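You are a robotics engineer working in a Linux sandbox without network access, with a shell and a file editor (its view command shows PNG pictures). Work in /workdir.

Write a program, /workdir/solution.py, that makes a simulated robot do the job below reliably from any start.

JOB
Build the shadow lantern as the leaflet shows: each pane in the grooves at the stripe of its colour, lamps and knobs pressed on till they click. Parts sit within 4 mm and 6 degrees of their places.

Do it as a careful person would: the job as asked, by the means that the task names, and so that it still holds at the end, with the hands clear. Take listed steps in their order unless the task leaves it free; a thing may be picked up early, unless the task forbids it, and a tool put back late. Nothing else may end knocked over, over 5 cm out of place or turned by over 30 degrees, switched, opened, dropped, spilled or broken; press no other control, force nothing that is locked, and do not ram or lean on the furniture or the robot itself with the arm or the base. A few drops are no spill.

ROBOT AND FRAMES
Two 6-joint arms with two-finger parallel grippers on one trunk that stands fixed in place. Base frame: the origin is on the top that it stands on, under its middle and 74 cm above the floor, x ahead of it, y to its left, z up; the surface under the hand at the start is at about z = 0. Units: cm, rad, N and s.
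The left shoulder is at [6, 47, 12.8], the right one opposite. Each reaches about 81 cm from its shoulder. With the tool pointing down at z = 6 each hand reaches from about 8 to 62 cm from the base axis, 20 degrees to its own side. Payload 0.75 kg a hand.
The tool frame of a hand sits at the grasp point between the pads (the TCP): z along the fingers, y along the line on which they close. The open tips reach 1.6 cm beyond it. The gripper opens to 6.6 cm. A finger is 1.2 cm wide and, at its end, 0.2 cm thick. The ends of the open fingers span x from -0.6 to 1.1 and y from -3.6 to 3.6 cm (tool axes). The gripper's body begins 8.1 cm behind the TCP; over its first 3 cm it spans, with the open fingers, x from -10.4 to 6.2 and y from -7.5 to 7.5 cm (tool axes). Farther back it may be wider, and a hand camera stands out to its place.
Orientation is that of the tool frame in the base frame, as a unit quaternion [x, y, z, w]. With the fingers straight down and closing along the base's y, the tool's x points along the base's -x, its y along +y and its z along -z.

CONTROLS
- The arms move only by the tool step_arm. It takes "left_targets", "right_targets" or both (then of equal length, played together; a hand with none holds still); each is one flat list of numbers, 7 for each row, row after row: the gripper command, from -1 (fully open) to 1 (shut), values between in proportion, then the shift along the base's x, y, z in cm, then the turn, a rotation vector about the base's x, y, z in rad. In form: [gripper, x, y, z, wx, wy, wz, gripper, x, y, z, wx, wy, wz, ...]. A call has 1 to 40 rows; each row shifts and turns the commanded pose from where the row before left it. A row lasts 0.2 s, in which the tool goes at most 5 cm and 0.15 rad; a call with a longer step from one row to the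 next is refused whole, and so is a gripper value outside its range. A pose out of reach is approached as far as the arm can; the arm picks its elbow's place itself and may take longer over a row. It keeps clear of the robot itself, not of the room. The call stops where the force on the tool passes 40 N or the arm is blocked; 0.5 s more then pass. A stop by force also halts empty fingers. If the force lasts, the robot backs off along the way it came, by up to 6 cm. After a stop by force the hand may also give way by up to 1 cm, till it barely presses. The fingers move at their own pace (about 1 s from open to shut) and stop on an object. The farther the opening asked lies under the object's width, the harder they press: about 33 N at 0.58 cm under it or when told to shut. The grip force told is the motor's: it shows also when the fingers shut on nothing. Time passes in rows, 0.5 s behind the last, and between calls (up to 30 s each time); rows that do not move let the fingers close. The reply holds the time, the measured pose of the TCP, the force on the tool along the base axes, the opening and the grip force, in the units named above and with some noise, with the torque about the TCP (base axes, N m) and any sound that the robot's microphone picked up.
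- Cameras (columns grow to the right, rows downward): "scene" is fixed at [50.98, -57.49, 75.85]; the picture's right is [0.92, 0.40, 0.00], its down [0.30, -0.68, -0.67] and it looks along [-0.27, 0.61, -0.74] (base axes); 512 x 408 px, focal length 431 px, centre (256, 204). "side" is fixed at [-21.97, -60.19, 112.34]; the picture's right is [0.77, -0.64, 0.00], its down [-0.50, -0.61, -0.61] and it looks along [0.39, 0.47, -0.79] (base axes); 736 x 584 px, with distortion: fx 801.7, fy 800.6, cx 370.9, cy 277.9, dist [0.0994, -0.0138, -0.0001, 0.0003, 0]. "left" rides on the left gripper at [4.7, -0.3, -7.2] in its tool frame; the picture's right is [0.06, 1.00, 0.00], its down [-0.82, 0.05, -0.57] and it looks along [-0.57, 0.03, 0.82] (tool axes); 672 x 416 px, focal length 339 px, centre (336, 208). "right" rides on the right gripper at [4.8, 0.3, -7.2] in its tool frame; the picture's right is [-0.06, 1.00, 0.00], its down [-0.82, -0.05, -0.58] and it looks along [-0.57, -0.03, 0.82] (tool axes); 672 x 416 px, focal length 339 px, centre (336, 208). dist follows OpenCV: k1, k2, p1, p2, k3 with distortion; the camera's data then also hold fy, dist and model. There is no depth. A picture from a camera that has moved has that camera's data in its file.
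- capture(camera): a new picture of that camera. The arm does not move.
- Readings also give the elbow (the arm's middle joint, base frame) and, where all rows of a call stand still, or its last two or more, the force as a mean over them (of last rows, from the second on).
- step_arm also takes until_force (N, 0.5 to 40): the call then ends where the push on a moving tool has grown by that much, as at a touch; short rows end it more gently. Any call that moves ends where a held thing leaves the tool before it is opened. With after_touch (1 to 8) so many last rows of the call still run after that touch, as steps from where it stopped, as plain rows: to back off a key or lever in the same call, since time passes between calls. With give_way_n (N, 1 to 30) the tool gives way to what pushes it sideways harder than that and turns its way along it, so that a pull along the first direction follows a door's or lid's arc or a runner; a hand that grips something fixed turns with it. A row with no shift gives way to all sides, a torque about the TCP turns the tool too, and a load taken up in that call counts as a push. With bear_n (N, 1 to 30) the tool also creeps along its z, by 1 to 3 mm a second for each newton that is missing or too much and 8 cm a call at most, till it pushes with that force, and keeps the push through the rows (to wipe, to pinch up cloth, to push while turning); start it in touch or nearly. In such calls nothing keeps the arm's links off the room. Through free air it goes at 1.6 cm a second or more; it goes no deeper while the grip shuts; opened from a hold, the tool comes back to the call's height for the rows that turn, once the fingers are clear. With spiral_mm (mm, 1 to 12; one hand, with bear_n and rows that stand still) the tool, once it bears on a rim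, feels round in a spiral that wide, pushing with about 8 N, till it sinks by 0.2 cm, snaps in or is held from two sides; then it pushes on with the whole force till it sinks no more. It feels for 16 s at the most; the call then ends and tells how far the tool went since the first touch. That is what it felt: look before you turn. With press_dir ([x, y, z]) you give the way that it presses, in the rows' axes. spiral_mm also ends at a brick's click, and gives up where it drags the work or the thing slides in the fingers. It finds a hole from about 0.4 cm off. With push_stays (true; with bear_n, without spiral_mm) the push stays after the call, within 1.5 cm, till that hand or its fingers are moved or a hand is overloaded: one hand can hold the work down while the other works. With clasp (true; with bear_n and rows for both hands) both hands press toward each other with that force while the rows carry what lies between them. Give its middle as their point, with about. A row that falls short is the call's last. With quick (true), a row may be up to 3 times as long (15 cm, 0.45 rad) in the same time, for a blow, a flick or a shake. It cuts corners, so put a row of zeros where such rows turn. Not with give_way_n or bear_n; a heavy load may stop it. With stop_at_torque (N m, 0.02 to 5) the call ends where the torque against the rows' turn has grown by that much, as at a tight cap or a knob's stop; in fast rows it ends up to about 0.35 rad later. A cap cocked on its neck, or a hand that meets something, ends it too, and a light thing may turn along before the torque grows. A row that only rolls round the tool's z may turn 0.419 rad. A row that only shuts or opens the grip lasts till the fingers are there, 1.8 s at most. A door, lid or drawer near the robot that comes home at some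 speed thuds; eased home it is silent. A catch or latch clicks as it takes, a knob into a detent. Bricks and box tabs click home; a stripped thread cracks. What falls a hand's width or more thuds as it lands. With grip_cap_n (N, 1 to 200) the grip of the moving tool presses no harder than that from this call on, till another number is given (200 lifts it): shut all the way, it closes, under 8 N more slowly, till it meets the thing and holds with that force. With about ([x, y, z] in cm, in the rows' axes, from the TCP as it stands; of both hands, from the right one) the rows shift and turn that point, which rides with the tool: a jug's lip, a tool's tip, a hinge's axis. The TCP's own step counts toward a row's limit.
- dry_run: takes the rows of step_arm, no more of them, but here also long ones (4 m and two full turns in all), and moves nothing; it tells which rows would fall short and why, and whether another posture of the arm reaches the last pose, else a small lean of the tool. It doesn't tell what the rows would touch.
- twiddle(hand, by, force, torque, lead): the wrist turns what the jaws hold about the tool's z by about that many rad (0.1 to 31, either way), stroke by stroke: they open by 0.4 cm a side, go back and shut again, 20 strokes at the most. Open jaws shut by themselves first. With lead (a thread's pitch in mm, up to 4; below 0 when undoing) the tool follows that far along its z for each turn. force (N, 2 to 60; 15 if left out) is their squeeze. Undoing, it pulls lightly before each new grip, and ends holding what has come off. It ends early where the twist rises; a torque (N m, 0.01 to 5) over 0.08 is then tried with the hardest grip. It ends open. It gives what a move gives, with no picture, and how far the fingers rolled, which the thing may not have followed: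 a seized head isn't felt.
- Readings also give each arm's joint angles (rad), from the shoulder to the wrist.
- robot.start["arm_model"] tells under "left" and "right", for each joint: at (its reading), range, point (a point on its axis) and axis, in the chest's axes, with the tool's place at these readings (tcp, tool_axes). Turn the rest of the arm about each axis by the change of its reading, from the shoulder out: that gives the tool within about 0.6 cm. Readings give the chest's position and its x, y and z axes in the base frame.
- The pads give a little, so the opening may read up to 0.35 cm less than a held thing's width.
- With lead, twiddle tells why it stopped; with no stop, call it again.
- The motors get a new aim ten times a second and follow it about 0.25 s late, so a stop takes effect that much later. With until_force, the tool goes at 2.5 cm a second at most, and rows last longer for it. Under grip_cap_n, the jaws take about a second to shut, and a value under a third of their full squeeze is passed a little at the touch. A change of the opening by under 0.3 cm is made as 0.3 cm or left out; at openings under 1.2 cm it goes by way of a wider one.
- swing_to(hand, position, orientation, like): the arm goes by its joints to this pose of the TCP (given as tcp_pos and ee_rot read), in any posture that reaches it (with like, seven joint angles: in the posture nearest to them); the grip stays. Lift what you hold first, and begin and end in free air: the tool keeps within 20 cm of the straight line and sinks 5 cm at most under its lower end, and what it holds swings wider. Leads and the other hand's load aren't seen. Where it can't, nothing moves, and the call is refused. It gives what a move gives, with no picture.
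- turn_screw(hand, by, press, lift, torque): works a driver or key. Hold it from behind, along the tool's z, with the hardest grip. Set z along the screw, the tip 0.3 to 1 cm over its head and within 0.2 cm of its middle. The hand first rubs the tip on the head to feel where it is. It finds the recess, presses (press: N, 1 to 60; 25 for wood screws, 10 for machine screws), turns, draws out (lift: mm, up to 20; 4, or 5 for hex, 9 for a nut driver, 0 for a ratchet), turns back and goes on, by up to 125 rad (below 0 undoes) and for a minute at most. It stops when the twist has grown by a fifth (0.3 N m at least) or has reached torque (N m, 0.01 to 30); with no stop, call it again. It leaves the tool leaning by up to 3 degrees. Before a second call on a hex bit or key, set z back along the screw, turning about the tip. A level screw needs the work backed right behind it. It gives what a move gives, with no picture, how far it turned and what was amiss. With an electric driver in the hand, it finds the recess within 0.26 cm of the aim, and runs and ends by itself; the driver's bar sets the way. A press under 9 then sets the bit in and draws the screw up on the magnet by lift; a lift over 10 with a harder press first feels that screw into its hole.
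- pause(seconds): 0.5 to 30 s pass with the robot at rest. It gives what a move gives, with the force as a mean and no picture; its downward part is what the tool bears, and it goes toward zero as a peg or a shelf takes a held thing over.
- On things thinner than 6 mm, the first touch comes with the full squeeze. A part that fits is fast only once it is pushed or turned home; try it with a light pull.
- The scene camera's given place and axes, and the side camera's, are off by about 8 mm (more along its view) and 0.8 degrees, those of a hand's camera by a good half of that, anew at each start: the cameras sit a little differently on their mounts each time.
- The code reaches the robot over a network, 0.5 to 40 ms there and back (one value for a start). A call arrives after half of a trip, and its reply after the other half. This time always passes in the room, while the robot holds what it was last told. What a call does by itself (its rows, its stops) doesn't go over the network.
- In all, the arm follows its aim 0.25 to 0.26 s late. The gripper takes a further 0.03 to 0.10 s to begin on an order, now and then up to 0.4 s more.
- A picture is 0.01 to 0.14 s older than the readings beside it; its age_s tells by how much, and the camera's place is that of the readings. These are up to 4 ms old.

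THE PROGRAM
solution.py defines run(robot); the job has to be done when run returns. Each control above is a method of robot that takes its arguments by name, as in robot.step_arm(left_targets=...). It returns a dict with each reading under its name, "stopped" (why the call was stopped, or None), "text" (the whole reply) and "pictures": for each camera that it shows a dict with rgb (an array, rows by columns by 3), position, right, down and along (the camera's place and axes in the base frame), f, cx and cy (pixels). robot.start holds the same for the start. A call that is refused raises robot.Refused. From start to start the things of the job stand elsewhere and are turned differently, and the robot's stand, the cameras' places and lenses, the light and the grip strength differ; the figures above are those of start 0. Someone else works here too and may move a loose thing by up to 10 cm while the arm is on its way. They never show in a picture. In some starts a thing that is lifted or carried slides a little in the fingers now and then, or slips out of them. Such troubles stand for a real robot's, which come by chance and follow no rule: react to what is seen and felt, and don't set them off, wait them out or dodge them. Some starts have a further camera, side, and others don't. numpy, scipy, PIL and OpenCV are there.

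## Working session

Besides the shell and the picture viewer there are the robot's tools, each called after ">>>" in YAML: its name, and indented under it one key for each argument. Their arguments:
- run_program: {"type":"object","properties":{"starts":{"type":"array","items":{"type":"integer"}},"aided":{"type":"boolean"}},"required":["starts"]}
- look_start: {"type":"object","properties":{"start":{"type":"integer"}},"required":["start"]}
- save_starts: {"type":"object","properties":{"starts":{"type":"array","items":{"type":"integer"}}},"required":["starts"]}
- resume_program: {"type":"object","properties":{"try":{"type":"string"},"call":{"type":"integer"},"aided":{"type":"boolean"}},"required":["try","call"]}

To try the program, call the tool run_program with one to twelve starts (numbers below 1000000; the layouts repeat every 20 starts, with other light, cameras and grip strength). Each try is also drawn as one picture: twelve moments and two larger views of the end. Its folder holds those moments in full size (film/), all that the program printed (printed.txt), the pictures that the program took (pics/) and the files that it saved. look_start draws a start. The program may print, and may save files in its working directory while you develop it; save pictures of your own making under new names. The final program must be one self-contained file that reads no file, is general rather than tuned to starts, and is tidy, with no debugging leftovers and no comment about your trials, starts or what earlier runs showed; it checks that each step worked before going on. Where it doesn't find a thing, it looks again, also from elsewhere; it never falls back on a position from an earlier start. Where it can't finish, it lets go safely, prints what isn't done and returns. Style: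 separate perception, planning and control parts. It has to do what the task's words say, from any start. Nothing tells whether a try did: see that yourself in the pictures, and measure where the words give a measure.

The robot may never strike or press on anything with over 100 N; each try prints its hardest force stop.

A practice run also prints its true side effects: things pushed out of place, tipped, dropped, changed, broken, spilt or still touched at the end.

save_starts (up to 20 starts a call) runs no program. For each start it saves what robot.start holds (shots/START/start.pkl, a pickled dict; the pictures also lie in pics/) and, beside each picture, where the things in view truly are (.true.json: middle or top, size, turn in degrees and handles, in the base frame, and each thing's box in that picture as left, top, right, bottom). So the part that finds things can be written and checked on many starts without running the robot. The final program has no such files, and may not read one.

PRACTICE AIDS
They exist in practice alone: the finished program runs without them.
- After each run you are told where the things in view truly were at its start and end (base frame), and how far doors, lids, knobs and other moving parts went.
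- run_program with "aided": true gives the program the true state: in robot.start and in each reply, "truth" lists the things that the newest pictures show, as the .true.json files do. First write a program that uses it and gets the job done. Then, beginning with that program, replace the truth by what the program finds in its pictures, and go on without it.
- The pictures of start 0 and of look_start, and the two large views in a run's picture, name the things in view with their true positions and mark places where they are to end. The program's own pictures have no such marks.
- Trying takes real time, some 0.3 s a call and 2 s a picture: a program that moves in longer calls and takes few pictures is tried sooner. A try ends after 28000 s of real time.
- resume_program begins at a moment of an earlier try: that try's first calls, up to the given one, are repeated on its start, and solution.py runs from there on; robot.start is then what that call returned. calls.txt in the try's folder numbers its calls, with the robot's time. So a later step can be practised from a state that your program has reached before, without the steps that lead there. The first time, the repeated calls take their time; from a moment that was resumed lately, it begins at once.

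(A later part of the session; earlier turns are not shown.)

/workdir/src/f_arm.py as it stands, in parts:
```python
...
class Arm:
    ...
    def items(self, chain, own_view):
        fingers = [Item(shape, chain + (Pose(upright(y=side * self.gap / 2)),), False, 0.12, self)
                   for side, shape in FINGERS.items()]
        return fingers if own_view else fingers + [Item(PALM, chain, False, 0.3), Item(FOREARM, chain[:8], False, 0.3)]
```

```bash
cd /workdir && cat src/i_drive.py src/j_survey.py src/k_builder.py
```

```text
# ======================================================================================
# Control 1: moving soft, sticky joints
# ======================================================================================

class Setback(Exception):
    """A step did not go as planned; it may be tried again."""


class Drive:
    """Commands one arm. A joint rests at its command less a sag and less a drag against its last motion."""

    SAG = np.array([0, -8, 15, 0, -25, 0]) * 1e-3
    DRAG = np.array([3, 10.5, 8.5, 3, 3, 3.5]) * 1e-3
    SCATTER = np.array([1.2, 1.8, 1.8, 2.5, 2.5, 3]) * 1e-3
    STIFFNESS = np.array([100, 265, 290, 55, 110, 20]) * 100.0  # N cm / rad
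    RUN_UP = np.array([6, 8, 8, 12, 12, 14]) * 1e-3

    def __init__(self, robot, arm, arms, start):
        self.robot, self.arm, self.arms, self.hand = robot, arm, arms, arm.hand
        self.aim = rigid(DOWN, start[arm.hand + "_tcp_pos"])
        self.sag, self.doubt = self.SAG.copy(), np.full(6, 0.01 ** 2)
        self.grip, self.sounds = -1.0, []

    def send(self, commands, **options):
        """Plays joint commands, one for each row."""
        for first in range(0, len(commands), 40):
            rows, aims = [], [self.aim] + [forward(self.hand, c) for c in commands[first:first + 40]]
            for a, b in zip(aims, aims[1:]):
                rows += [self.grip, *(b[:3, 3] - a[:3, 3]), *rotvec(b[:3, :3] @ a[:3, :3].T)]
            self._call(rows, **options)
            self.aim = aims[-1]

    def _call(self, rows, **options):
        reply = self.robot.step_arm(**{self.hand + "_targets": [float(x) for x in rows]}, **options)
        for arm in self.arms:
            arm.read(reply)
        self.sounds += [line for line in reply["text"].splitlines() if "sound" in line or "hear" in line]
        if reply["stopped"] or "out of reach" in reply["text"]:
            self.aim = forward(self.hand, self.arm.q + self.sag)
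            self.doubt += 0.02 ** 2
            raise Setback(f"the {self.hand} arm was stopped ({reply['stopped']})")

    def _learn(self, goal, ways, travel):
        """Corrects the sag of the joints that came to rest after a run in a known direction."""
        self.doubt += (0.0007 + 0.02 * travel) ** 2
        gain = self.doubt / (self.doubt + self.SCATTER ** 2) * (ways != 0)
        self.sag += gain * (goal - self.arm.q)
        self.doubt *= 1 - gain

    def follow(self, path, pace, free=True):
        """Goes along postures at about pace cm a row; free says that nothing is touched."""
        start, commands, ways = self.arm.q, [], np.zeros(6)
        for a, b in zip([start, *path], path):
            ways = np.sign(b - a) * (np.abs(b - a) + np.abs(path[-1] - start) > 0.005)
            count = int(stride(self.hand, a, b) / pace * (1.5 if pace > 1 else 1)) + 1
            share = np.arange(1, count + 1) / count
            share = (1 - np.cos(np.pi * share)) / 2 if pace > 1 else share
            commands += list(a + share[:, None] * (b - a) + self.sag + self.DRAG * ways)
        self.send(commands + commands[-1:] * (2 if pace > 1 else 1) + [path[-1] + self.sag] * free)
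        if free:
            self._learn(path[-1], ways * (np.abs(path[-1] - start) > 0.004), np.abs(path[-1] - start).max())

    def line(self, T, pace=0.8, free=True):
        """Takes the tool straight to a pose."""
        here = self.arm.pose()
        twist = twist_between(here, T)
        count = int(np.linalg.norm(twist[:3]) / 1.5) + 1
        path = [self.arm.joints_for(nudged(here, twist * k / count)) for k in range(1, count + 1)]
        if any(q is None for q in path):
            raise Setback(f"a straight move is beyond the {self.hand} arm's reach")
        self.follow(path, pace, free)

    def run_up(self, goal, moving):
        """Brings some joints to their goal from a little way off, since they cannot creep; the rest stay."""
        ways = np.array([1, 1, 1, 1, 1, 1]) * moving
        goal = np.where(moving, goal, self.arm.q)
        back, there = goal - ways * (self.RUN_UP + self.DRAG), goal + ways * self.DRAG
        self.send(list(np.array([back, back, (goal + there) / 2, there, there, there, goal]) + self.sag))
        self._learn(goal, ways, 0)

    def settle(self, goal, gauge, tolerance, tries=10):
        """Runs up to the goal again and again, with the joints that matter most, till the gauged error is small."""
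        choices = [np.insert(np.array(mask, bool), 1, False) for mask in itertools.product((0, 1), repeat=5)][1:]
        for _ in range(tries):
            error = gauge @ (self.arm.q - goal)
            if np.linalg.norm(error) < tolerance:
                break

            def outlook(moving):
                step = -np.linalg.solve((gauge * moving).T @ (gauge * moving) + 4 * np.eye(6), moving * (error @ gauge))
                return np.sum((error + gauge @ step) ** 2) + np.sum((gauge * self.SCATTER * moving) ** 2), step

            moving = min(choices, key=lambda moving: outlook(moving)[0])
            self.run_up(self.arm.q + outlook(moving)[1], moving)
            print("      settle", moving.astype(int), (10 * error).round(1), "->", (10 * gauge @ (self.arm.q - goal)).round(1))

    def nod(self, angle, free):
        """Moves the shoulder alone, so that the other joints stay exactly where they are."""
        self.follow([np.where(np.arange(6) == 1, angle, self.arm.q)], 0.35, free)

    def push(self, point, force):
        """Bears down at a point on the tool, with each joint commanded just so far that the tool keeps its pose."""
        lead = -force * jacobian(self.hand, self.arm.q, point)[2] / self.STIFFNESS
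        start, end = backward(self.hand, self.aim), self.arm.q + self.sag + lead
        self.send([start + (end - start) * share for share in (0.25, 0.5, 0.75, 1, 1)])

    def relax(self):
        self.send([self.arm.q + self.sag])

    def fingers(self, gap, squeeze=200):
        self.grip = float(np.clip(1 - 2 * gap / OPEN, -1, 1))
        self._call([self.grip, 0, 0, 0, 0, 0, 0], grip_cap_n=squeeze)


# ======================================================================================
# Control 2: looking around
# ======================================================================================

# Viewpoints as (swing, tilt, distance); the swing is outward for positive values.
BASE_VIEWS = [(0, 5, 34), (50, 22, 37), (-35, 8, 34), (80, 5, 33), (0, 25, 38), (25, 12, 35)]
TRAY_VIEWS = {"right": [((20, -24, 2), 20, 5, 32), ((30, -32, 2), -45, 10, 33), ((35, -22, 4), 45, 10, 32), ((26, -22, 2), -50, 10, 33)],
              "left": [((22, 26, 2), 0, 5, 32), ((24, 16, 2), 45, 10, 33), ((37, 20, 4), 45, 15, 34), ((34, 18, 3), -30, 10, 33)]}
REST_VIEWS = [(0, 28, 43), (20, 25, 43), (0, 20, 45), (40, 20, 45)]
STANDS = (PANE_RACK, POST_RACK, SPINDLE_BLOCK)
LOOSE = {DRUM: 1, FRAME: 1, WHEEL: 1, LAMP: 2, KNOB: 4}


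class Surveyor:
    """Moves the cameras about to find the base and the parts."""

    def __init__(self, robot):
        self.scene = Scene(robot)
        arms = list(self.scene.arms.values())
        self.drives = {arm: Drive(robot, arm, arms, robot.start) for arm in arms}

    def go(self, arm, q):
        if np.abs(q - arm.q).max() > 0.01:
            self.drives[arm].follow(Space(self.scene, arm).route(q), 3.5)

    def face(self, arm, target, views):
        """Brings the camera to the first of these viewpoints that is free; says whether there was one."""
        space, outward = Space(self.scene, arm), -np.sign(SHOULDERS[arm.hand][1])
        for swing, tilt, distance in views:
            q = viewpoint(arm, np.array(target, float), outward * swing, tilt, distance)
            if q is not None and space.clearance(q) >= ROOM:
                self.go(arm, q)
                return True
        return False

    def site(self):
        base = self.scene.base
        return base.middle if base else np.append(np.mean(AREAS["base"], 1), DECK)

    def rest(self, arm):
        """Draws an arm back to its own side, from where it overlooks the base."""
        if not self.face(arm, self.site(), REST_VIEWS):
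            raise Setback(f"the {arm.hand} arm cannot draw back")

    def calibrate(self, arm):
        """Learns the arm's errors from the base and the fingers as its camera sees them."""
        scene, sightings = self.scene, 0
        for view in BASE_VIEWS:
            if sightings < 3 and self.face(arm, self.site(), [view]):
                shots = [scene.photograph(arm)]
                print(arm.hand, "fingers", np.round(scene.study(shots, [arm], search if not sightings else Fit)[arm], 2))
                if scene.base is None:
                    scene.base = next(iter(scene.find(BASE, shots, AREAS["base"], slack=1.0)), None)
                    sightings += scene.base is not None
                else:
                    found = scene.study(shots, [scene.base], search)[scene.base]
                    print(arm.hand, "base", np.round(found, 2))
                    sightings += found[0] >= SEEN
        if sightings < 2:
            raise Setback(f"the {arm.hand} camera does not find the base")

    def missing(self, arm):
        kinds = [thing.kind for thing in self.scene.things]
        wanted = {**dict.fromkeys(STANDS, 1), **LOOSE}
        return {kind: n - kinds.count(kind) for kind, n in wanted.items() if kind.hand == arm.hand and n > kinds.count(kind)}

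    def scan(self, arm):
        """Looks over the arm's side, again from elsewhere while something is missing."""
        for turn in (0, 30, -25):
            if not self.missing(arm):
                break
            shots = [self.scene.photograph(arm) for target, swing, tilt, distance in TRAY_VIEWS[arm.hand]
                     if self.face(arm, target, [(swing + turn, tilt, distance), (turn, 5, distance + 2)])]
            for kind, count in self.missing(arm).items():
                if kind in STANDS:
                    self.scene.find_stand(kind, shots, AREAS[arm.hand])
                else:
                    self.scene.find(kind, shots, AREAS[arm.hand], count)

    def survey(self):
        scene = self.scene
        for hand in ("right", "left"):
            arm = scene.arms[hand]
            self.rest(scene.other(arm))
            self.calibrate(arm)
            self.scan(arm)
        scene.surveyed = True
        scene.depth = max(thing.hull().high[:, 0].max() for thing in scene.things)


# ======================================================================================
# Control 3: taking a part and seating it
# ======================================================================================

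GRIP_DOUBT = np.array([0.15, 0.04, 0.15, 0.008, 0.05, 0.008])


class Builder(Surveyor):

    def reach(self, arm, T):
        q = arm.joints_for(T)
        if q is None:
            raise Setback(f"a pose is beyond the {arm.hand} arm's reach")
        return q

    def take(self, plan):
        scene, arm, part, kind = self.scene, plan.arm, plan.part, plan.part.kind
        drive = self.drives[arm]
        drive.fingers(kind.opening)
        self.go(arm, self.reach(arm, backed(plan.grasp(), 6)))
        scene.belief.loosen(part.pose, spread(0.12, 0.03, 0.3, 0.5))
        share, points = scene.study([scene.photograph(arm)], [part], search)[part]
        print("  before grasp", round(share, 2), points, part.middle)
        if share < SEEN:
            raise Setback(f"the {kind.name} is not where it was")
        drive.line(backed(plan.grasp(), 2.5))
        drive.line(plan.grasp())
        print("  grasp error", twist_between(plan.grasp(), arm.pose()))
        drive.fingers(0, kind.squeeze)
        print("  gap", arm.gap, "error", twist_between(plan.grasp(), arm.pose()))
        if abs(arm.gap - kind.width + 0.1) > 0.45:
            raise Setback(f"the fingers missed the {kind.name}")
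        slip = inverse(arm.pose()) @ plan.grasp() @ rigid(None, PINCH)
        slip = rigid(rot_y(rotvec(slip[:3, :3])[1]), slip[:3, 3] * (1, 0, 1))
        scene.put(part, slip, GRIP_DOUBT, arm, inverse(plan.pinch))
        drive.line(shifted(arm.pose(), kind.lift * UP), free=False)

    def held_at(self, plan, rise):
        """The tool's pose with the part that far over the mouth of its seat."""
        return shifted(mouth(self.scene, plan), rise * UP) @ inverse(plan.part.on_parent)

    def depth(self, plan):
        tip = plan.part.kind.tip * UP
        return (apply(mouth(self.scene, plan), tip) - apply(plan.part.T, tip))[2]

    def bring(self, plan):
        kind = plan.part.kind
        self.go(plan.arm, self.reach(plan.arm, self.held_at(plan, kind.clear - kind.entry)))
        self.drives[plan.arm].line(self.held_at(plan, 1.0))

    def observe(self, plan):
        """Measures the held part against its seat, with both hands' cameras."""
        scene, part, observer = self.scene, plan.part, self.scene.other(plan.arm)
        subjects = [part, scene.base] + hosts_of(scene, part.kind, plan.seat)
        scene.belief.loosen(part.pose, GRIP_DOUBT * (1, 0.3, 1, 0.3, 0.6, 0.3))
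        arm = plan.arm
        for look in range(4):
            found = scene.study([scene.photograph(arm)], subjects, search if look < 2 else Fit)
            doubt = misgiving(scene, plan, scene.belief.cov)
            print("  look", arm.hand, [np.round(v, 2).tolist() for v in found.values()], "doubt %.3f" % doubt,
                  "grip", twist_between(rigid(None, PINCH), part.pose.T), "off", twist_between(mouth(scene, plan), part.T) @ part.kind.gauge.T)
            if look and doubt < 0.03:
                break
            hope, q = best_view(scene, plan, subjects)
            if q is None or look and hope > 0.85 * doubt:
                break
            arm = observer
            self.go(observer, q)

    def probe(self, plan, offset, tolerance=0.045):
        """Lines the part up over a spot at its seat's mouth and lowers it; gives how deep it went."""
        arm, drive, part = plan.arm, self.drives[plan.arm], plan.part
        T = shifted(self.held_at(plan, 0), offset)
        goal = self.reach(arm, T)
        J = jacobian(arm.hand, goal, apply(forward(arm.hand, goal) @ part.on_parent, part.kind.tip * UP))
        sink = -J[2, 1]
        gauge = np.diag([1, 1, 0, 3, 3, part.kind.span]) @ (J + np.outer(J[:, 1], J[2]) / sink)

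        def shoulder(depth):
            return arm.q[1] + (depth - self.depth(plan)) / sink

        if self.depth(plan) > -0.55:
            drive.nod(shoulder(-0.8), True)
        drive.settle(goal, gauge, tolerance)
        before = gauge @ (arm.q - goal)
        drive.nod(shoulder(0.55), False)
        print("    probe", 10 * np.array(offset[:2]), "before", 10 * before[[0, 1, 3, 4, 5]], "after", 10 * (gauge @ (arm.q - goal))[[0, 1, 3, 4, 5]],
              "depth %.2f" % self.depth(plan), "F", arm.force)
        return self.depth(plan)
```

```bash
cd /workdir && cat dev/harness.py dev/x_exp.py dev/util.py dev/build.py dev/calls.py dev/t3.py dev/t2.py; ls runs; ls start0 start0/pics
```

```text
# ---- development harness (appended to the program for practice runs only)
import pickle as _pk, time as _time, traceback as _tb, sys as _sys, io as _io, os as _os
np.set_printoptions(linewidth=200, suppress=True, precision=3)
class Logged:
    def __init__(s, robot):
        s.r=robot; s.start=robot.start; s.Refused=robot.Refused; s.log=[]; s.n=0; s.truth={}; s.note(robot.start)
    def note(s,rep):
        for t in rep.get('truth') or []: pass
        if rep.get('truth'): s.truth=rep['truth']
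    def __getattr__(s,name):
        f=getattr(s.r,name)
        def call(**kw):
            rep=f(**kw); s.n+=1; s.note(rep); s.last=rep
            r=dict(rep); r['pictures']={c:{k:v for k,v in p.items() if k!='rgb'} for c,p in (rep.get('pictures') or {}).items()}
            s.log.append((s.n,name,kw,r)); return rep
        return call
    def save(s):
        st=dict(s.start); st['pictures']={c:{k:v for k,v in p.items() if k!='rgb'} for c,p in (st.get('pictures') or {}).items()}
        _pk.dump((st,s.log),open('log.pkl','wb'))
def _consts():
    return {n:v for n,v in globals().items() if isinstance(v,(Kind,Stand,Shape,type)) and not n.startswith('_')}
def dump_state(obj,robot,name):
    ids={id(v):n for n,v in _consts().items() if not isinstance(v,type) or v.__module__==Kind.__module__}
    class P(_pk.Pickler):
        def persistent_id(s,o):
            return 'robot' if o is robot else ids.get(id(o))
    with open(name,'wb') as f: P(f).dump(obj)
def load_state(name,robot):
    class U(_pk.Unpickler):
        def persistent_load(s,n): return robot if n=='robot' else globals()[n]
    return U(open(name,'rb')).load()
def extra(rep):
    import re
    return [l for l in rep['text'].split('\n') if not re.match(r'(left|right)(_| joints allow)|clock|chest',l)]
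def tr(robot,name,at=None):
    c=[t for t in robot.truth if name in t['name']]
    if at is not None: c=sorted(c,key=lambda t:np.linalg.norm(np.array(t['centre'])-at))[:1]
    return [(t['centre'],t['foot_top_z'],t['yaw'],t['tilt']) for t in c]
def experiment(body):
    def run(robot):
        robot=Logged(robot); t=_time.time(); so=_sys.stdout; _sys.stdout=open('out.txt','w',buffering=1)
        try: body(robot)
        except Exception: print(_tb.format_exc())
        _sys.stdout=so; print('time',_time.time()-t); robot.save()
    return run
@experiment
def run(robot):
    job=load_state('/workdir/runs/009_start0/s0.pkl',robot); job.__class__=Builder; sc=job.scene
    kind,seat=max(LEAFLET[4],key=lambda s:np.linalg.norm((sc.base.T@s[1])[:3,3]-SHOULDERS['left']))
    for a in sc.arms.values(): job.rest(a)
    plan=plan_move(sc,[t for t in sc.things if t.kind is kind and t.parent is not sc.base],seat); arm=plan.arm; d=job.drives[arm]; part=plan.part
    print(arm.hand,plan.pinch)
    job.take(plan); job.bring(plan); job.observe(plan); print('  ',robot.n,tr(robot,'post',part.middle),part.middle)
    dump_state((job,plan),robot,f's{robot.n}.pkl')
    def off(): return 10*twist_between(mouth(sc,plan),part.T)*(1,1,1,100,100,100)
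    for o in [(0,0),(.15,0),(0,.2),(-.2,-.2),(.3,-.1)]:
        T=shifted(job.held_at(plan,0.3),(*o,0)); d.line(T,0.4); d.line(T,0.3); print('hover',robot.n,o,off().round(1))
        t0=robot.last['clock']
        rep=robot.step_arm(**{arm.hand+'_targets':[d.grip,0,0,0,0,0,0]*2},bear_n=8,spiral_mm=4,press_dir=[0,0,-1])
        for a in sc.arms.values(): a.read(rep)
        print('  spiral',round(rep['clock']-t0,1),off().round(1),arm.force,rep['stopped'],extra(rep)); print('  ',tr(robot,'base'),tr(robot,'post',part.middle))
        d.aim=forward(arm.hand,arm.q+d.sag); d.doubt+=.02**2
        d.line(shifted(arm.pose(),(job.depth(plan)+1.0)*UP),0.5)
        sc.belief.loosen(sc.base.pose,spread(.15,0,0,1)); sc.belief.loosen(part.pose,GRIP_DOUBT*.5)
        b=sc.base.T
        for a in sc.arms.values(): print('  ',[np.round(v,2) for v in sc.study([sc.photograph(a)],[part,sc.base],search).values()],end='')
        print('base moved',twist_between(b,sc.base.T),'grip',twist_between(rigid(None,PINCH),part.pose.T))
import sys,glob,json,pickle,re,os
import numpy as np, cv2
np.set_printoptions(linewidth=200,suppress=True,precision=3)
sys.path[:0]=['/workdir/dev','/workdir']
from mont import mont
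from zoom import zoom
def load_src(g,upto='z'):
    for f in sorted(glob.glob('/workdir/src/*.py')):
        if os.path.basename(f)[0]<=upto: exec(compile(open(f).read(),f,'exec'),g)
def picfile(f):
    j=json.load(open(f[:-4]+'.json')); j['rgb']=cv2.imread(f)[...,::-1]; return j
def camT(p):
    R=np.array([p['right'],p['down'],p['along']]).T; u,_,v=np.linalg.svd(R); T=np.eye(4); T[:3,:3]=u@v; T[:3,3]=p['position']; return T
def sub(f,a,b,n=1):
    s=open(f).read(); assert a in s,(f,a); open(f,'w').write(s.replace(a,b) if n==0 else s.replace(a,b,n))
def overlay(shot,fit,s=2,box=None,gamma=.7,hull=False):
    im=cv2.resize(shot.rgb[...,::-1].astype(np.uint8),None,fx=s,fy=s,interpolation=cv2.INTER_CUBIC); im=(255*(im/255.)**gamma).astype(np.uint8)
    for c in (fit.contours if hasattr(fit,'contours') else fit):
        if c.shot is not shot: continue
        T=shot.placed[c.item]; px=shot.pixels(c.points@T[:3,:3].T+T[:3,3])
        for u,h in zip(px,c.hits()):
            cv2.circle(im,(int((u[0]+.5)*s*8-4),int((u[1]+.5)*s*8-4)),7,(0,255,0) if h>.3 else (255,0,255),-1,cv2.LINE_AA,3)
    if box is not None: im=im[max(0,int(box[1]*s)):int(box[3]*s),max(0,int(box[0]*s)):int(box[2]*s)]
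    return im
class Replay:
    """serves a logged try: exact=True call by call, else the readings just before each next picture"""
    Refused=Exception
    def __init__(s,run,exact=False,first=0):
        s.dir=glob.glob(f'/workdir/runs/{run}')[0]; s.start,s.log=pickle.load(open(s.dir+'/log.pkl','rb')); s.k=first; s.exact=exact
        s.files=sorted(f for f in glob.glob(s.dir+'/pics/*.png') if not os.path.basename(f).startswith('000_'))
        caps=[i for i,e in enumerate(s.log) if e[1]=='capture']; s.file=dict(zip(caps,s.files[len(s.files)-len(caps):])); s.truth=s.start.get('truth')
    def nextcap(s):
        while s.log[s.k][1]!='capture': s.k+=1
    def step_arm(s,**kw):
        if s.exact: s.k+=1; return s.log[s.k-1][3]
        j=s.k
        while j<len(s.log) and s.log[j][1]!='capture': j+=1
        while s.log[j-1][1]=='capture': j-=1
        return s.log[j-1][3]
    def capture(s,camera):
        s.nextcap(); rep=s.log[s.k][3]; assert camera in rep['pictures'],('camera differs',s.k)
        p=dict(rep['pictures'][camera]); p['rgb']=cv2.imread(s.file[s.k])[...,::-1]; s.k+=1; s.lastfile=s.file[s.k-1]
        return dict(rep,pictures={camera:p})
def load_all(g):
    load_src(g); exec(compile(open('/workdir/dev/harness.py').read(),'harness','exec'),g)
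def plot(panels,out='v/a.png',cols=3,W=440,H=340):
    """panels: list of (title,[(x,y,line),...])"""
    ims=[]; C=[(0,0,220),(220,0,0),(0,150,0),(0,150,220),(200,0,200),(0,0,0),(150,150,0)]
    for title,series in panels:
        im=np.full((H,W,3),255,np.uint8); X=np.concatenate([np.ravel(s[0]) for s in series]); Y=np.concatenate([np.ravel(s[1]) for s in series])
        lo=np.array([X.min(),Y.min()],float); hi=np.array([X.max(),Y.max()],float); m=(hi-lo)*.04+1e-9; lo-=m; hi+=m
        f=lambda x,y:(int(40+(x-lo[0])/(hi[0]-lo[0])*(W-45)),int(H-20-(y-lo[1])/(hi[1]-lo[1])*(H-35)))
        for k in (0,1):
            st=10**np.floor(np.log10((hi[k]-lo[k])/2.5)); st*=1 if (hi[k]-lo[k])/st<10 else 2 if (hi[k]-lo[k])/st<18 else 5
            for v in np.arange(np.ceil(lo[k]/st),hi[k]/st)*st:
                a,b=(f(v,lo[1]),f(v,hi[1])) if k==0 else (f(lo[0],v),f(hi[0],v)); cv2.line(im,a,b,(225,225,225))
                cv2.putText(im,'%g'%round(v,6),(a[0]-10,H-5) if k==0 else (0,a[1]+4),0,.38,(0,0,0))
        for s,c in zip(series,C*9):
            P=[f(x,y) for x,y in zip(np.ravel(s[0]),np.ravel(s[1]))]
            for p in P: cv2.circle(im,p,2,c,-1)
            if len(s)>2 and s[2]:
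                for p,q in zip(P,P[1:]): cv2.line(im,p,q,c,1,cv2.LINE_AA)
        cv2.putText(im,title,(45,12),0,.45,(0,0,0)); ims.append(im)
    mont(ims,out,cols)
def fused(rep,h,g):
    T=g['read_pose'](rep,h); j=np.delete(rep[h+'_joint angles'],2)*((-1,1,1,-1,1,-1) if h=='left' else 1); F=g['forward'](h,j); J=g['jacobian'](h,j,F[:3,3])
    w=np.array([100]*3+[1000]*3); r=np.r_[T[:3,3]-F[:3,3],g['rotvec'](T[:3,:3]@F[:3,:3].T)]
    A=J*w[:,None]; return j+np.linalg.solve(A.T@A+np.eye(6)/.00055**2,A.T@(r*w))
import sys,glob
s=''.join(open(f).read() for f in sorted(glob.glob('/workdir/src/*.py')))
for x in sys.argv[1:]: s+='\n\n'+open(f'/workdir/dev/{x}.py').read()
open('/workdir/solution.py','w').write(s); compile(s,'solution.py','exec'); print(len(s.splitlines()),'lines')
from util import *; load_src(globals())
# calls.py RUN first last : readings call by call
st,log=pickle.load(open(glob.glob(f'runs/{sys.argv[1]}')[0]+'/log.pkl','rb'))
for n,name,kw,rep in log[int(sys.argv[2])-1:int(sys.argv[3])]:
    if name=='capture': print(n,'capture',kw['camera']); continue
    h='left' if 'left_targets' in kw else 'right'; rows=np.reshape(kw.get(h+'_targets',[0]*7),(-1,7))
    ex=[l for l in rep['text'].split('\n') if not re.match(r'(left|right|clock|chest)',l)]
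    print(n,h[0],len(rows),'d',rows[:,1:4].sum(0).round(2),'p',rep[h+'_tcp_pos'],'F',rep[h+'_ft_force'],'T',rep[h+'_ft_torque'],'gap',rep[h+'_finger_gap'],rep[h+'_finger_force'],rep['stopped'] or '',ex or '')
from util import *; load_all(globals())
import time
# kinematic rehearsal on true layouts
NAMES={'lantern base':BASE,'bamboo spindle':SPINDLE,'picture drum':DRUM,'vane wheel':WHEEL,'lantern post':POST,'red lantern pane':RED_PANE,'yellow lantern pane':YELLOW_PANE,'lantern top frame':FRAME,'little lamp':LAMP,'gold knob':KNOB}
def true_scene(n):
    class R: pass
    r=R(); r.start=pickle.load(open(f'shots/{n}/start.pkl','rb')); sc=Scene(r); seen={}
    for f in glob.glob(f'shots/{n}/pics/*.true.json'):
        for t in json.load(open(f))['things']:
            if t['name'] in NAMES: seen[t['name'],tuple(t['centre'])]=t
    for t in seen.values():
        k=NAMES[t['name']]; yaw=t['yaw']*DEG+(np.pi/2 if 'pane' in t['name'] else 0)
        th=sc.put(Thing(k),upright(*t['centre'][:2],k.rest,yaw),spread(.05,.05,.2,.3))
        if k is BASE: sc.base=th
        if k is FRAME: fr=th
    for th in [t for t in sc.things if t.kind is KNOB]: sc.forget(th)
    for x,y in itertools.product((-6,0),(8.7,13.2)): sc.put(Thing(KNOB),fr.T@upright(yaw=np.pi/2)@upright(x,y,TRAY-FRAME.rest),spread(.05,.05,.2,.3))
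    sc.surveyed=True; sc.depth=max(t.hull().high[:,0].max() for t in sc.things); return sc
if __name__=='__main__':
  for n in map(int,sys.argv[1:]):
    sc=true_scene(n); out=[]; t0=time.time()
    for step in LEAFLET:
        for kind,seat in sorted(step,key=lambda s:-np.linalg.norm((sc.base.T@s[1])[:3,3]-SHOULDERS[s[0].hand])):
            parts=[t for t in sc.things if t.kind is kind and t.parent is None]
            try:
                p=plan_move(sc,parts,seat); a=p.arm
                q=a.joints_for(shifted(sc.base.T@p.seat@p.pinch@rigid(None,-PINCH),kind.clear*UP))
                out.append(f"{kind.name[:3]}{'*' if a.hand!=kind.hand else ''} {np.degrees(np.arccos(-p.pinch[2,2])):.0f}/{p.cost:.1f}"); part=p.part
            except Setback as e: out.append(f'{kind.name} FAIL'); part=parts[0]
            except IndexError: out.append('none'); continue
            sc.put(part,seat,spread(.05,.05,.2,.3),sc.base)
    print(n,sc.base.T[:2,3],round(np.degrees(yaw_of(sc.base.T))),' '.join(out),round(time.time()-t0),flush=True)
from util import *; load_src(globals())
import time
r=Replay(sys.argv[1]); t=time.time()
job=Surveyor(r)
try: job.survey()
except Exception as e: import traceback; traceback.print_exc()
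for th in job.scene.things: print(th.kind.name, th.middle.round(2), round(np.degrees(yaw_of(th.T)),1))
print(time.time()-t)
002_start16
003_start0
004_start16
005_start4
006_start11
006_start2
006_start7
007_start0
007_start11
007_start7
008_start0
009_start0
009_start17
009_start3
010_start0
011_start0
012_start0
013_start0
014_start0
014_start3
015_start0
016_start0
017_start0
018_start0
019_start0
start0:
pics

start0/pics:
000_left.json
000_left.png
000_right.json
000_right.png
000_scene.json
000_scene.png
000_side.json
000_side.png
```

View /workdir/start0/pics/000_side.png

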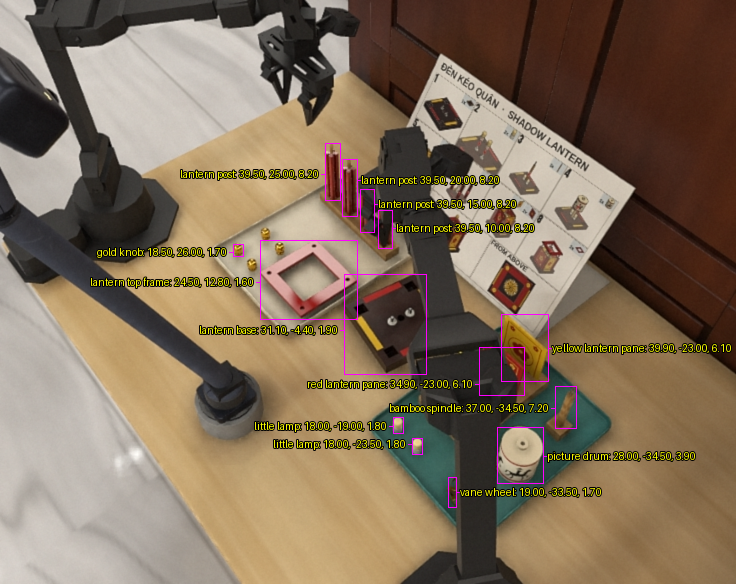

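```bash
cd /workdir && cat runs/019_start0/out.txt | cut -c1-420; ls runs/019_start0; python3 -c "
import json
j=json.load(open('shots/0/pics/000_side.true.json'))
for t in j['things']: print({k:v for k,v in t.items() if k!='box'})
print({k:v for k,v in j.items() if k!='things'})" | cut -c1-300
```

```text
left [[-0.766  0.     0.643  0.   ]
 [ 0.     1.     0.     0.   ]
 [-0.643  0.    -0.766 11.2  ]
 [ 0.     0.     0.     1.   ]]
  before grasp 0.93 108 [39.362 25.315  8.133]
  grasp error [ 0.022 -0.017 -0.046 -0.002  0.003 -0.002]
  gap 1.7 error [ 0.006 -0.026 -0.064 -0.001  0.003 -0.003]
  look left [[0.89, 110.0], [0.0, 0.0]] doubt 0.173 grip [-0.149  0.006  0.247 -0.     0.034  0.001] off [-0.254  0.104  0.06  -0.008  0.04   0.003]
  look right [[0.91, 126.0], [0.83, 371.0]] doubt 0.067 grip [-0.117  0.003  0.202 -0.002  0.001  0.002] off [ 0.016  0.123  0.085 -0.002  0.009  0.004]
  look right [[0.95, 215.0], [0.92, 211.0]] doubt 0.041 grip [-0.117  0.001  0.202  0.001  0.001  0.005] off [ 0.065  0.141  0.137 -0.002  0.006  0.   ]
  look right [[0.99, 213.0], [0.93, 438.0]] doubt 0.028 grip [-0.118  0.002  0.203  0.001 -0.     0.004] off [0.106 0.141 0.165 0.    0.004 0.001]
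   18 [([35.3, -10.2, 10.2], [2.8, 17.7], -99.0, 0)] [ 35.252 -10.084  10.196]
hover 20 (0, 0) [-0.2 -0.5  2.4 -3.7  1.2  2.9]
  spiral 5.3 [  6.8   2.4 -16.5  18.2 -30.9   6.6] [-0.9  1.1 -0.9] stopped in row 2 (left hand): it sank and bears again, or is held from two sides; the commanded pose is now the measured one ['the left tool went since the first touch: [-0.08, -0.21, -1.68]', 'stopped in row 2 (left hand): it sank and bears again, or is held from two sides; the commanded pose is now the measured one']
   [([31.1, -4.4, 1.9], [0.0, 3.8], 171.0, 0)] [([35.2, -10.2, 8.1], [0.6, 15.6], -99.0, 2)]
   [array([  0.84, 111.  ]), array([0., 0.])]   [array([  0.99, 214.  ]), array([  0.93, 438.  ])]base moved [ 0.038  0.031 -0.002 -0.     0.     0.002] grip [-0.106  0.005  0.188  0.009  0.056 -0.002]
hover 26 (0.15, 0) [ 0.6  0.9  1.7 -3.3 -1.3  3.8]
  spiral 5.9 [  3.9   1.1 -16.5   8.9 -37.2   9.7] [ 1.1 -1.2  0.8] stopped in row 2 (left hand): it sank and bears again, or is held from two sides; the commanded pose is now the measured one ['the left tool went since the first touch: [-0.18, 0.07, -1.71]', 'stopped in row 2 (left hand): it sank and bears again, or is held from two sides; the commanded pose is now the measured one']
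   [([31.1, -4.4, 1.9], [0.0, 3.8], 171.0, 0)] [([35.1, -10.1, 8.1], [0.6, 15.5], -98.0, 0)]
   [array([  0.89, 105.  ]), array([0., 0.])]   [array([  1., 211.]), array([  0.94, 429.  ])]base moved [-0.056 -0.034  0.004  0.     0.    -0.002] grip [-0.141  0.004  0.188  0.01   0.093 -0.003]
hover 32 (0, 0.2) [-1.5 -0.6  3.3 -1.9 -1.2  2.7]
  spiral 19.4 [  4.1   0.9 -17.6  11.8 -39.7  22.1] [-2.2  1.5  7.7] None ['the left tool went since the first touch: [0.0, 0.03, -0.14]']
   [([31.1, -4.4, 1.9], [0.0, 3.8], 171.0, 0)] [([35.2, -10.0, 8.1], [0.6, 15.5], -98.0, 0)]
   [array([  0.8, 107. ]), array([0., 0.])]   [array([  0.98, 197.  ]), array([  0.95, 424.  ])]base moved [ 0.017 -0.003  0.006 -0.    -0.     0.   ] grip [-0.212  0.007  0.093  0.001  0.072  0.002]
hover 38 (-0.2, -0.2) [ 1.9 -1.5  5.  -1.3 -1.9  3.5]
  spiral 17.8 [  7.8   2.5  -0.7   7.7 -35.2  29.8] [ 1.4 -1.1 12. ] None ['the left tool went since the first touch: [0.04, -0.13, -0.2]']
   [([31.1, -4.4, 1.9], [0.0, 3.8], 171.0, 0)] [([35.3, -10.4, 9.9], [2.4, 17.3], -97.0, 0)]
   [array([  0.79, 108.  ]), array([0., 0.])]   [array([  0.96, 206.  ]), array([  0.93, 424.  ])]base moved [ 0.     0.015  0.001 -0.    -0.     0.001] grip [-0.216  0.003  0.061  0.     0.093 -0.002]
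hover 44 (0.3, -0.1) [ -0.4   0.2  -5.7 -10.7  13.1  -0.8]
  spiral 18.5 [  5.6   1.9 -19.5  -3.3 -19.9   6.6] [-4.6  6.   7.3] None ['the left tool went since the first touch: [0.05, -0.18, -0.12]']
   [([31.1, -4.5, 1.9], [0.0, 3.8], 171.0, 0)] [([35.3, -10.3, 8.1], [0.6, 15.6], -99.0, 2)]
   [array([  0.77, 108.  ]), array([0., 0.])]   [array([  0.95, 189.  ]), array([  0.93, 426.  ])]base moved [ 0.042  0.065  0.002 -0.    -0.     0.008] grip [-0.175  0.002  0.023 -0.005  0.05   0.004]
calls.txt
film
film.png
log.pkl
out.txt
pics
printed.txt
s18.pkl
solution.py
{'name': 'lantern base', 'centre': [31.1, -4.4, 1.9], 'size': [14.0, 14.0, 3.8], 'yaw': 171.0, 'tilt': 0, 'foot_top_z': [0.0, 3.8]}
{'name': 'bamboo spindle', 'centre': [37.0, -34.5, 7.2], 'size': [1.2, 1.2, 12.9], 'yaw': -90.0, 'tilt': 0, 'foot_top_z': [0.7, 13.6]}
{'name': 'picture drum', 'centre': [28.0, -34.5, 3.9], 'size': [5.8, 5.8, 7.0], 'yaw': -90.0, 'tilt': 0, 'foot_top_z': [0.4, 7.4]}
{'name': 'vane wheel', 'centre': [19.0, -33.5, 1.7], 'size': [5.6, 5.3, 1.0], 'yaw': -90.0, 'tilt': 0, 'foot_top_z': [1.2, 2.2]}
{'name': 'lantern post', 'centre': [39.5, 25.0, 8.2], 'size': [1.8, 1.8, 14.9], 'yaw': -90.0, 'tilt': 0, 'foot_top_z': [0.7, 15.6]}
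{'name': 'lantern post', 'centre': [39.5, 20.0, 8.2], 'size': [1.8, 1.8, 14.9], 'yaw': -90.0, 'tilt': 0, 'foot_top_z': [0.7, 15.6]}
{'name': 'lantern post', 'centre': [39.5, 15.0, 8.2], 'size': [1.8, 1.8, 14.9], 'yaw': -90.0, 'tilt': 0, 'foot_top_z': [0.7, 15.6]}
{'name': 'lantern post', 'centre': [39.5, 10.0, 8.2], 'size': [1.8, 1.8, 14.9], 'yaw': -90.0, 'tilt': 0, 'foot_top_z': [0.7, 15.6]}
{'name': 'red lantern pane', 'centre': [24.9, -23.0, 6.1], 'size': [8.7, 0.3, 10.7], 'yaw': -90.0, 'tilt': 1, 'foot_top_z': [0.7, 11.4]}
{'name': 'yellow lantern pane', 'centre': [29.9, -23.0, 6.1], 'size': [8.7, 0.3, 10.7], 'yaw': -90.0, 'tilt': 1, 'foot_top_z': [0.7, 11.4]}
{'name': 'red lantern pane', 'centre': [34.9, -23.0, 6.1], 'size': [8.7, 0.3, 10.7], 'yaw': -90.0, 'tilt': 1, 'foot_top_z': [0.7, 11.4]}
{'name': 'yellow lantern pane', 'centre': [39.9, -23.0, 6.1], 'size': [8.7, 0.3, 10.7], 'yaw': -90.0, 'tilt': 1, 'foot_top_z': [0.7, 11.4]}
{'name': 'lantern top frame', 'centre': [24.5, 12.8, 1.6], 'size': [12.2, 12.2, 0.8], 'yaw': -90.0, 'tilt': 0, 'foot_top_z': [1.2, 2.0]}
{'name': 'little lamp', 'centre': [18.0, -19.0, 1.8], 'size': [1.4, 1.4, 2.8], 'yaw': -90.0, 'tilt': 0, 'foot_top_z': [0.4, 3.2]}
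{'name': 'little lamp', 'centre': [18.0, -23.5, 1.8], 'size': [1.4, 1.4, 2.8], 'yaw': -90.0, 'tilt': 0, 'foot_top_z': [0.4, 3.2]}
{'name': 'gold knob', 'centre': [18.5, 26.0, 1.7], 'size': [1.7, 1.7, 2.5], 'yaw': -90.0, 'tilt': 0, 'foot_top_z': [0.4, 2.9]}
{'time_s': 0.0}
```

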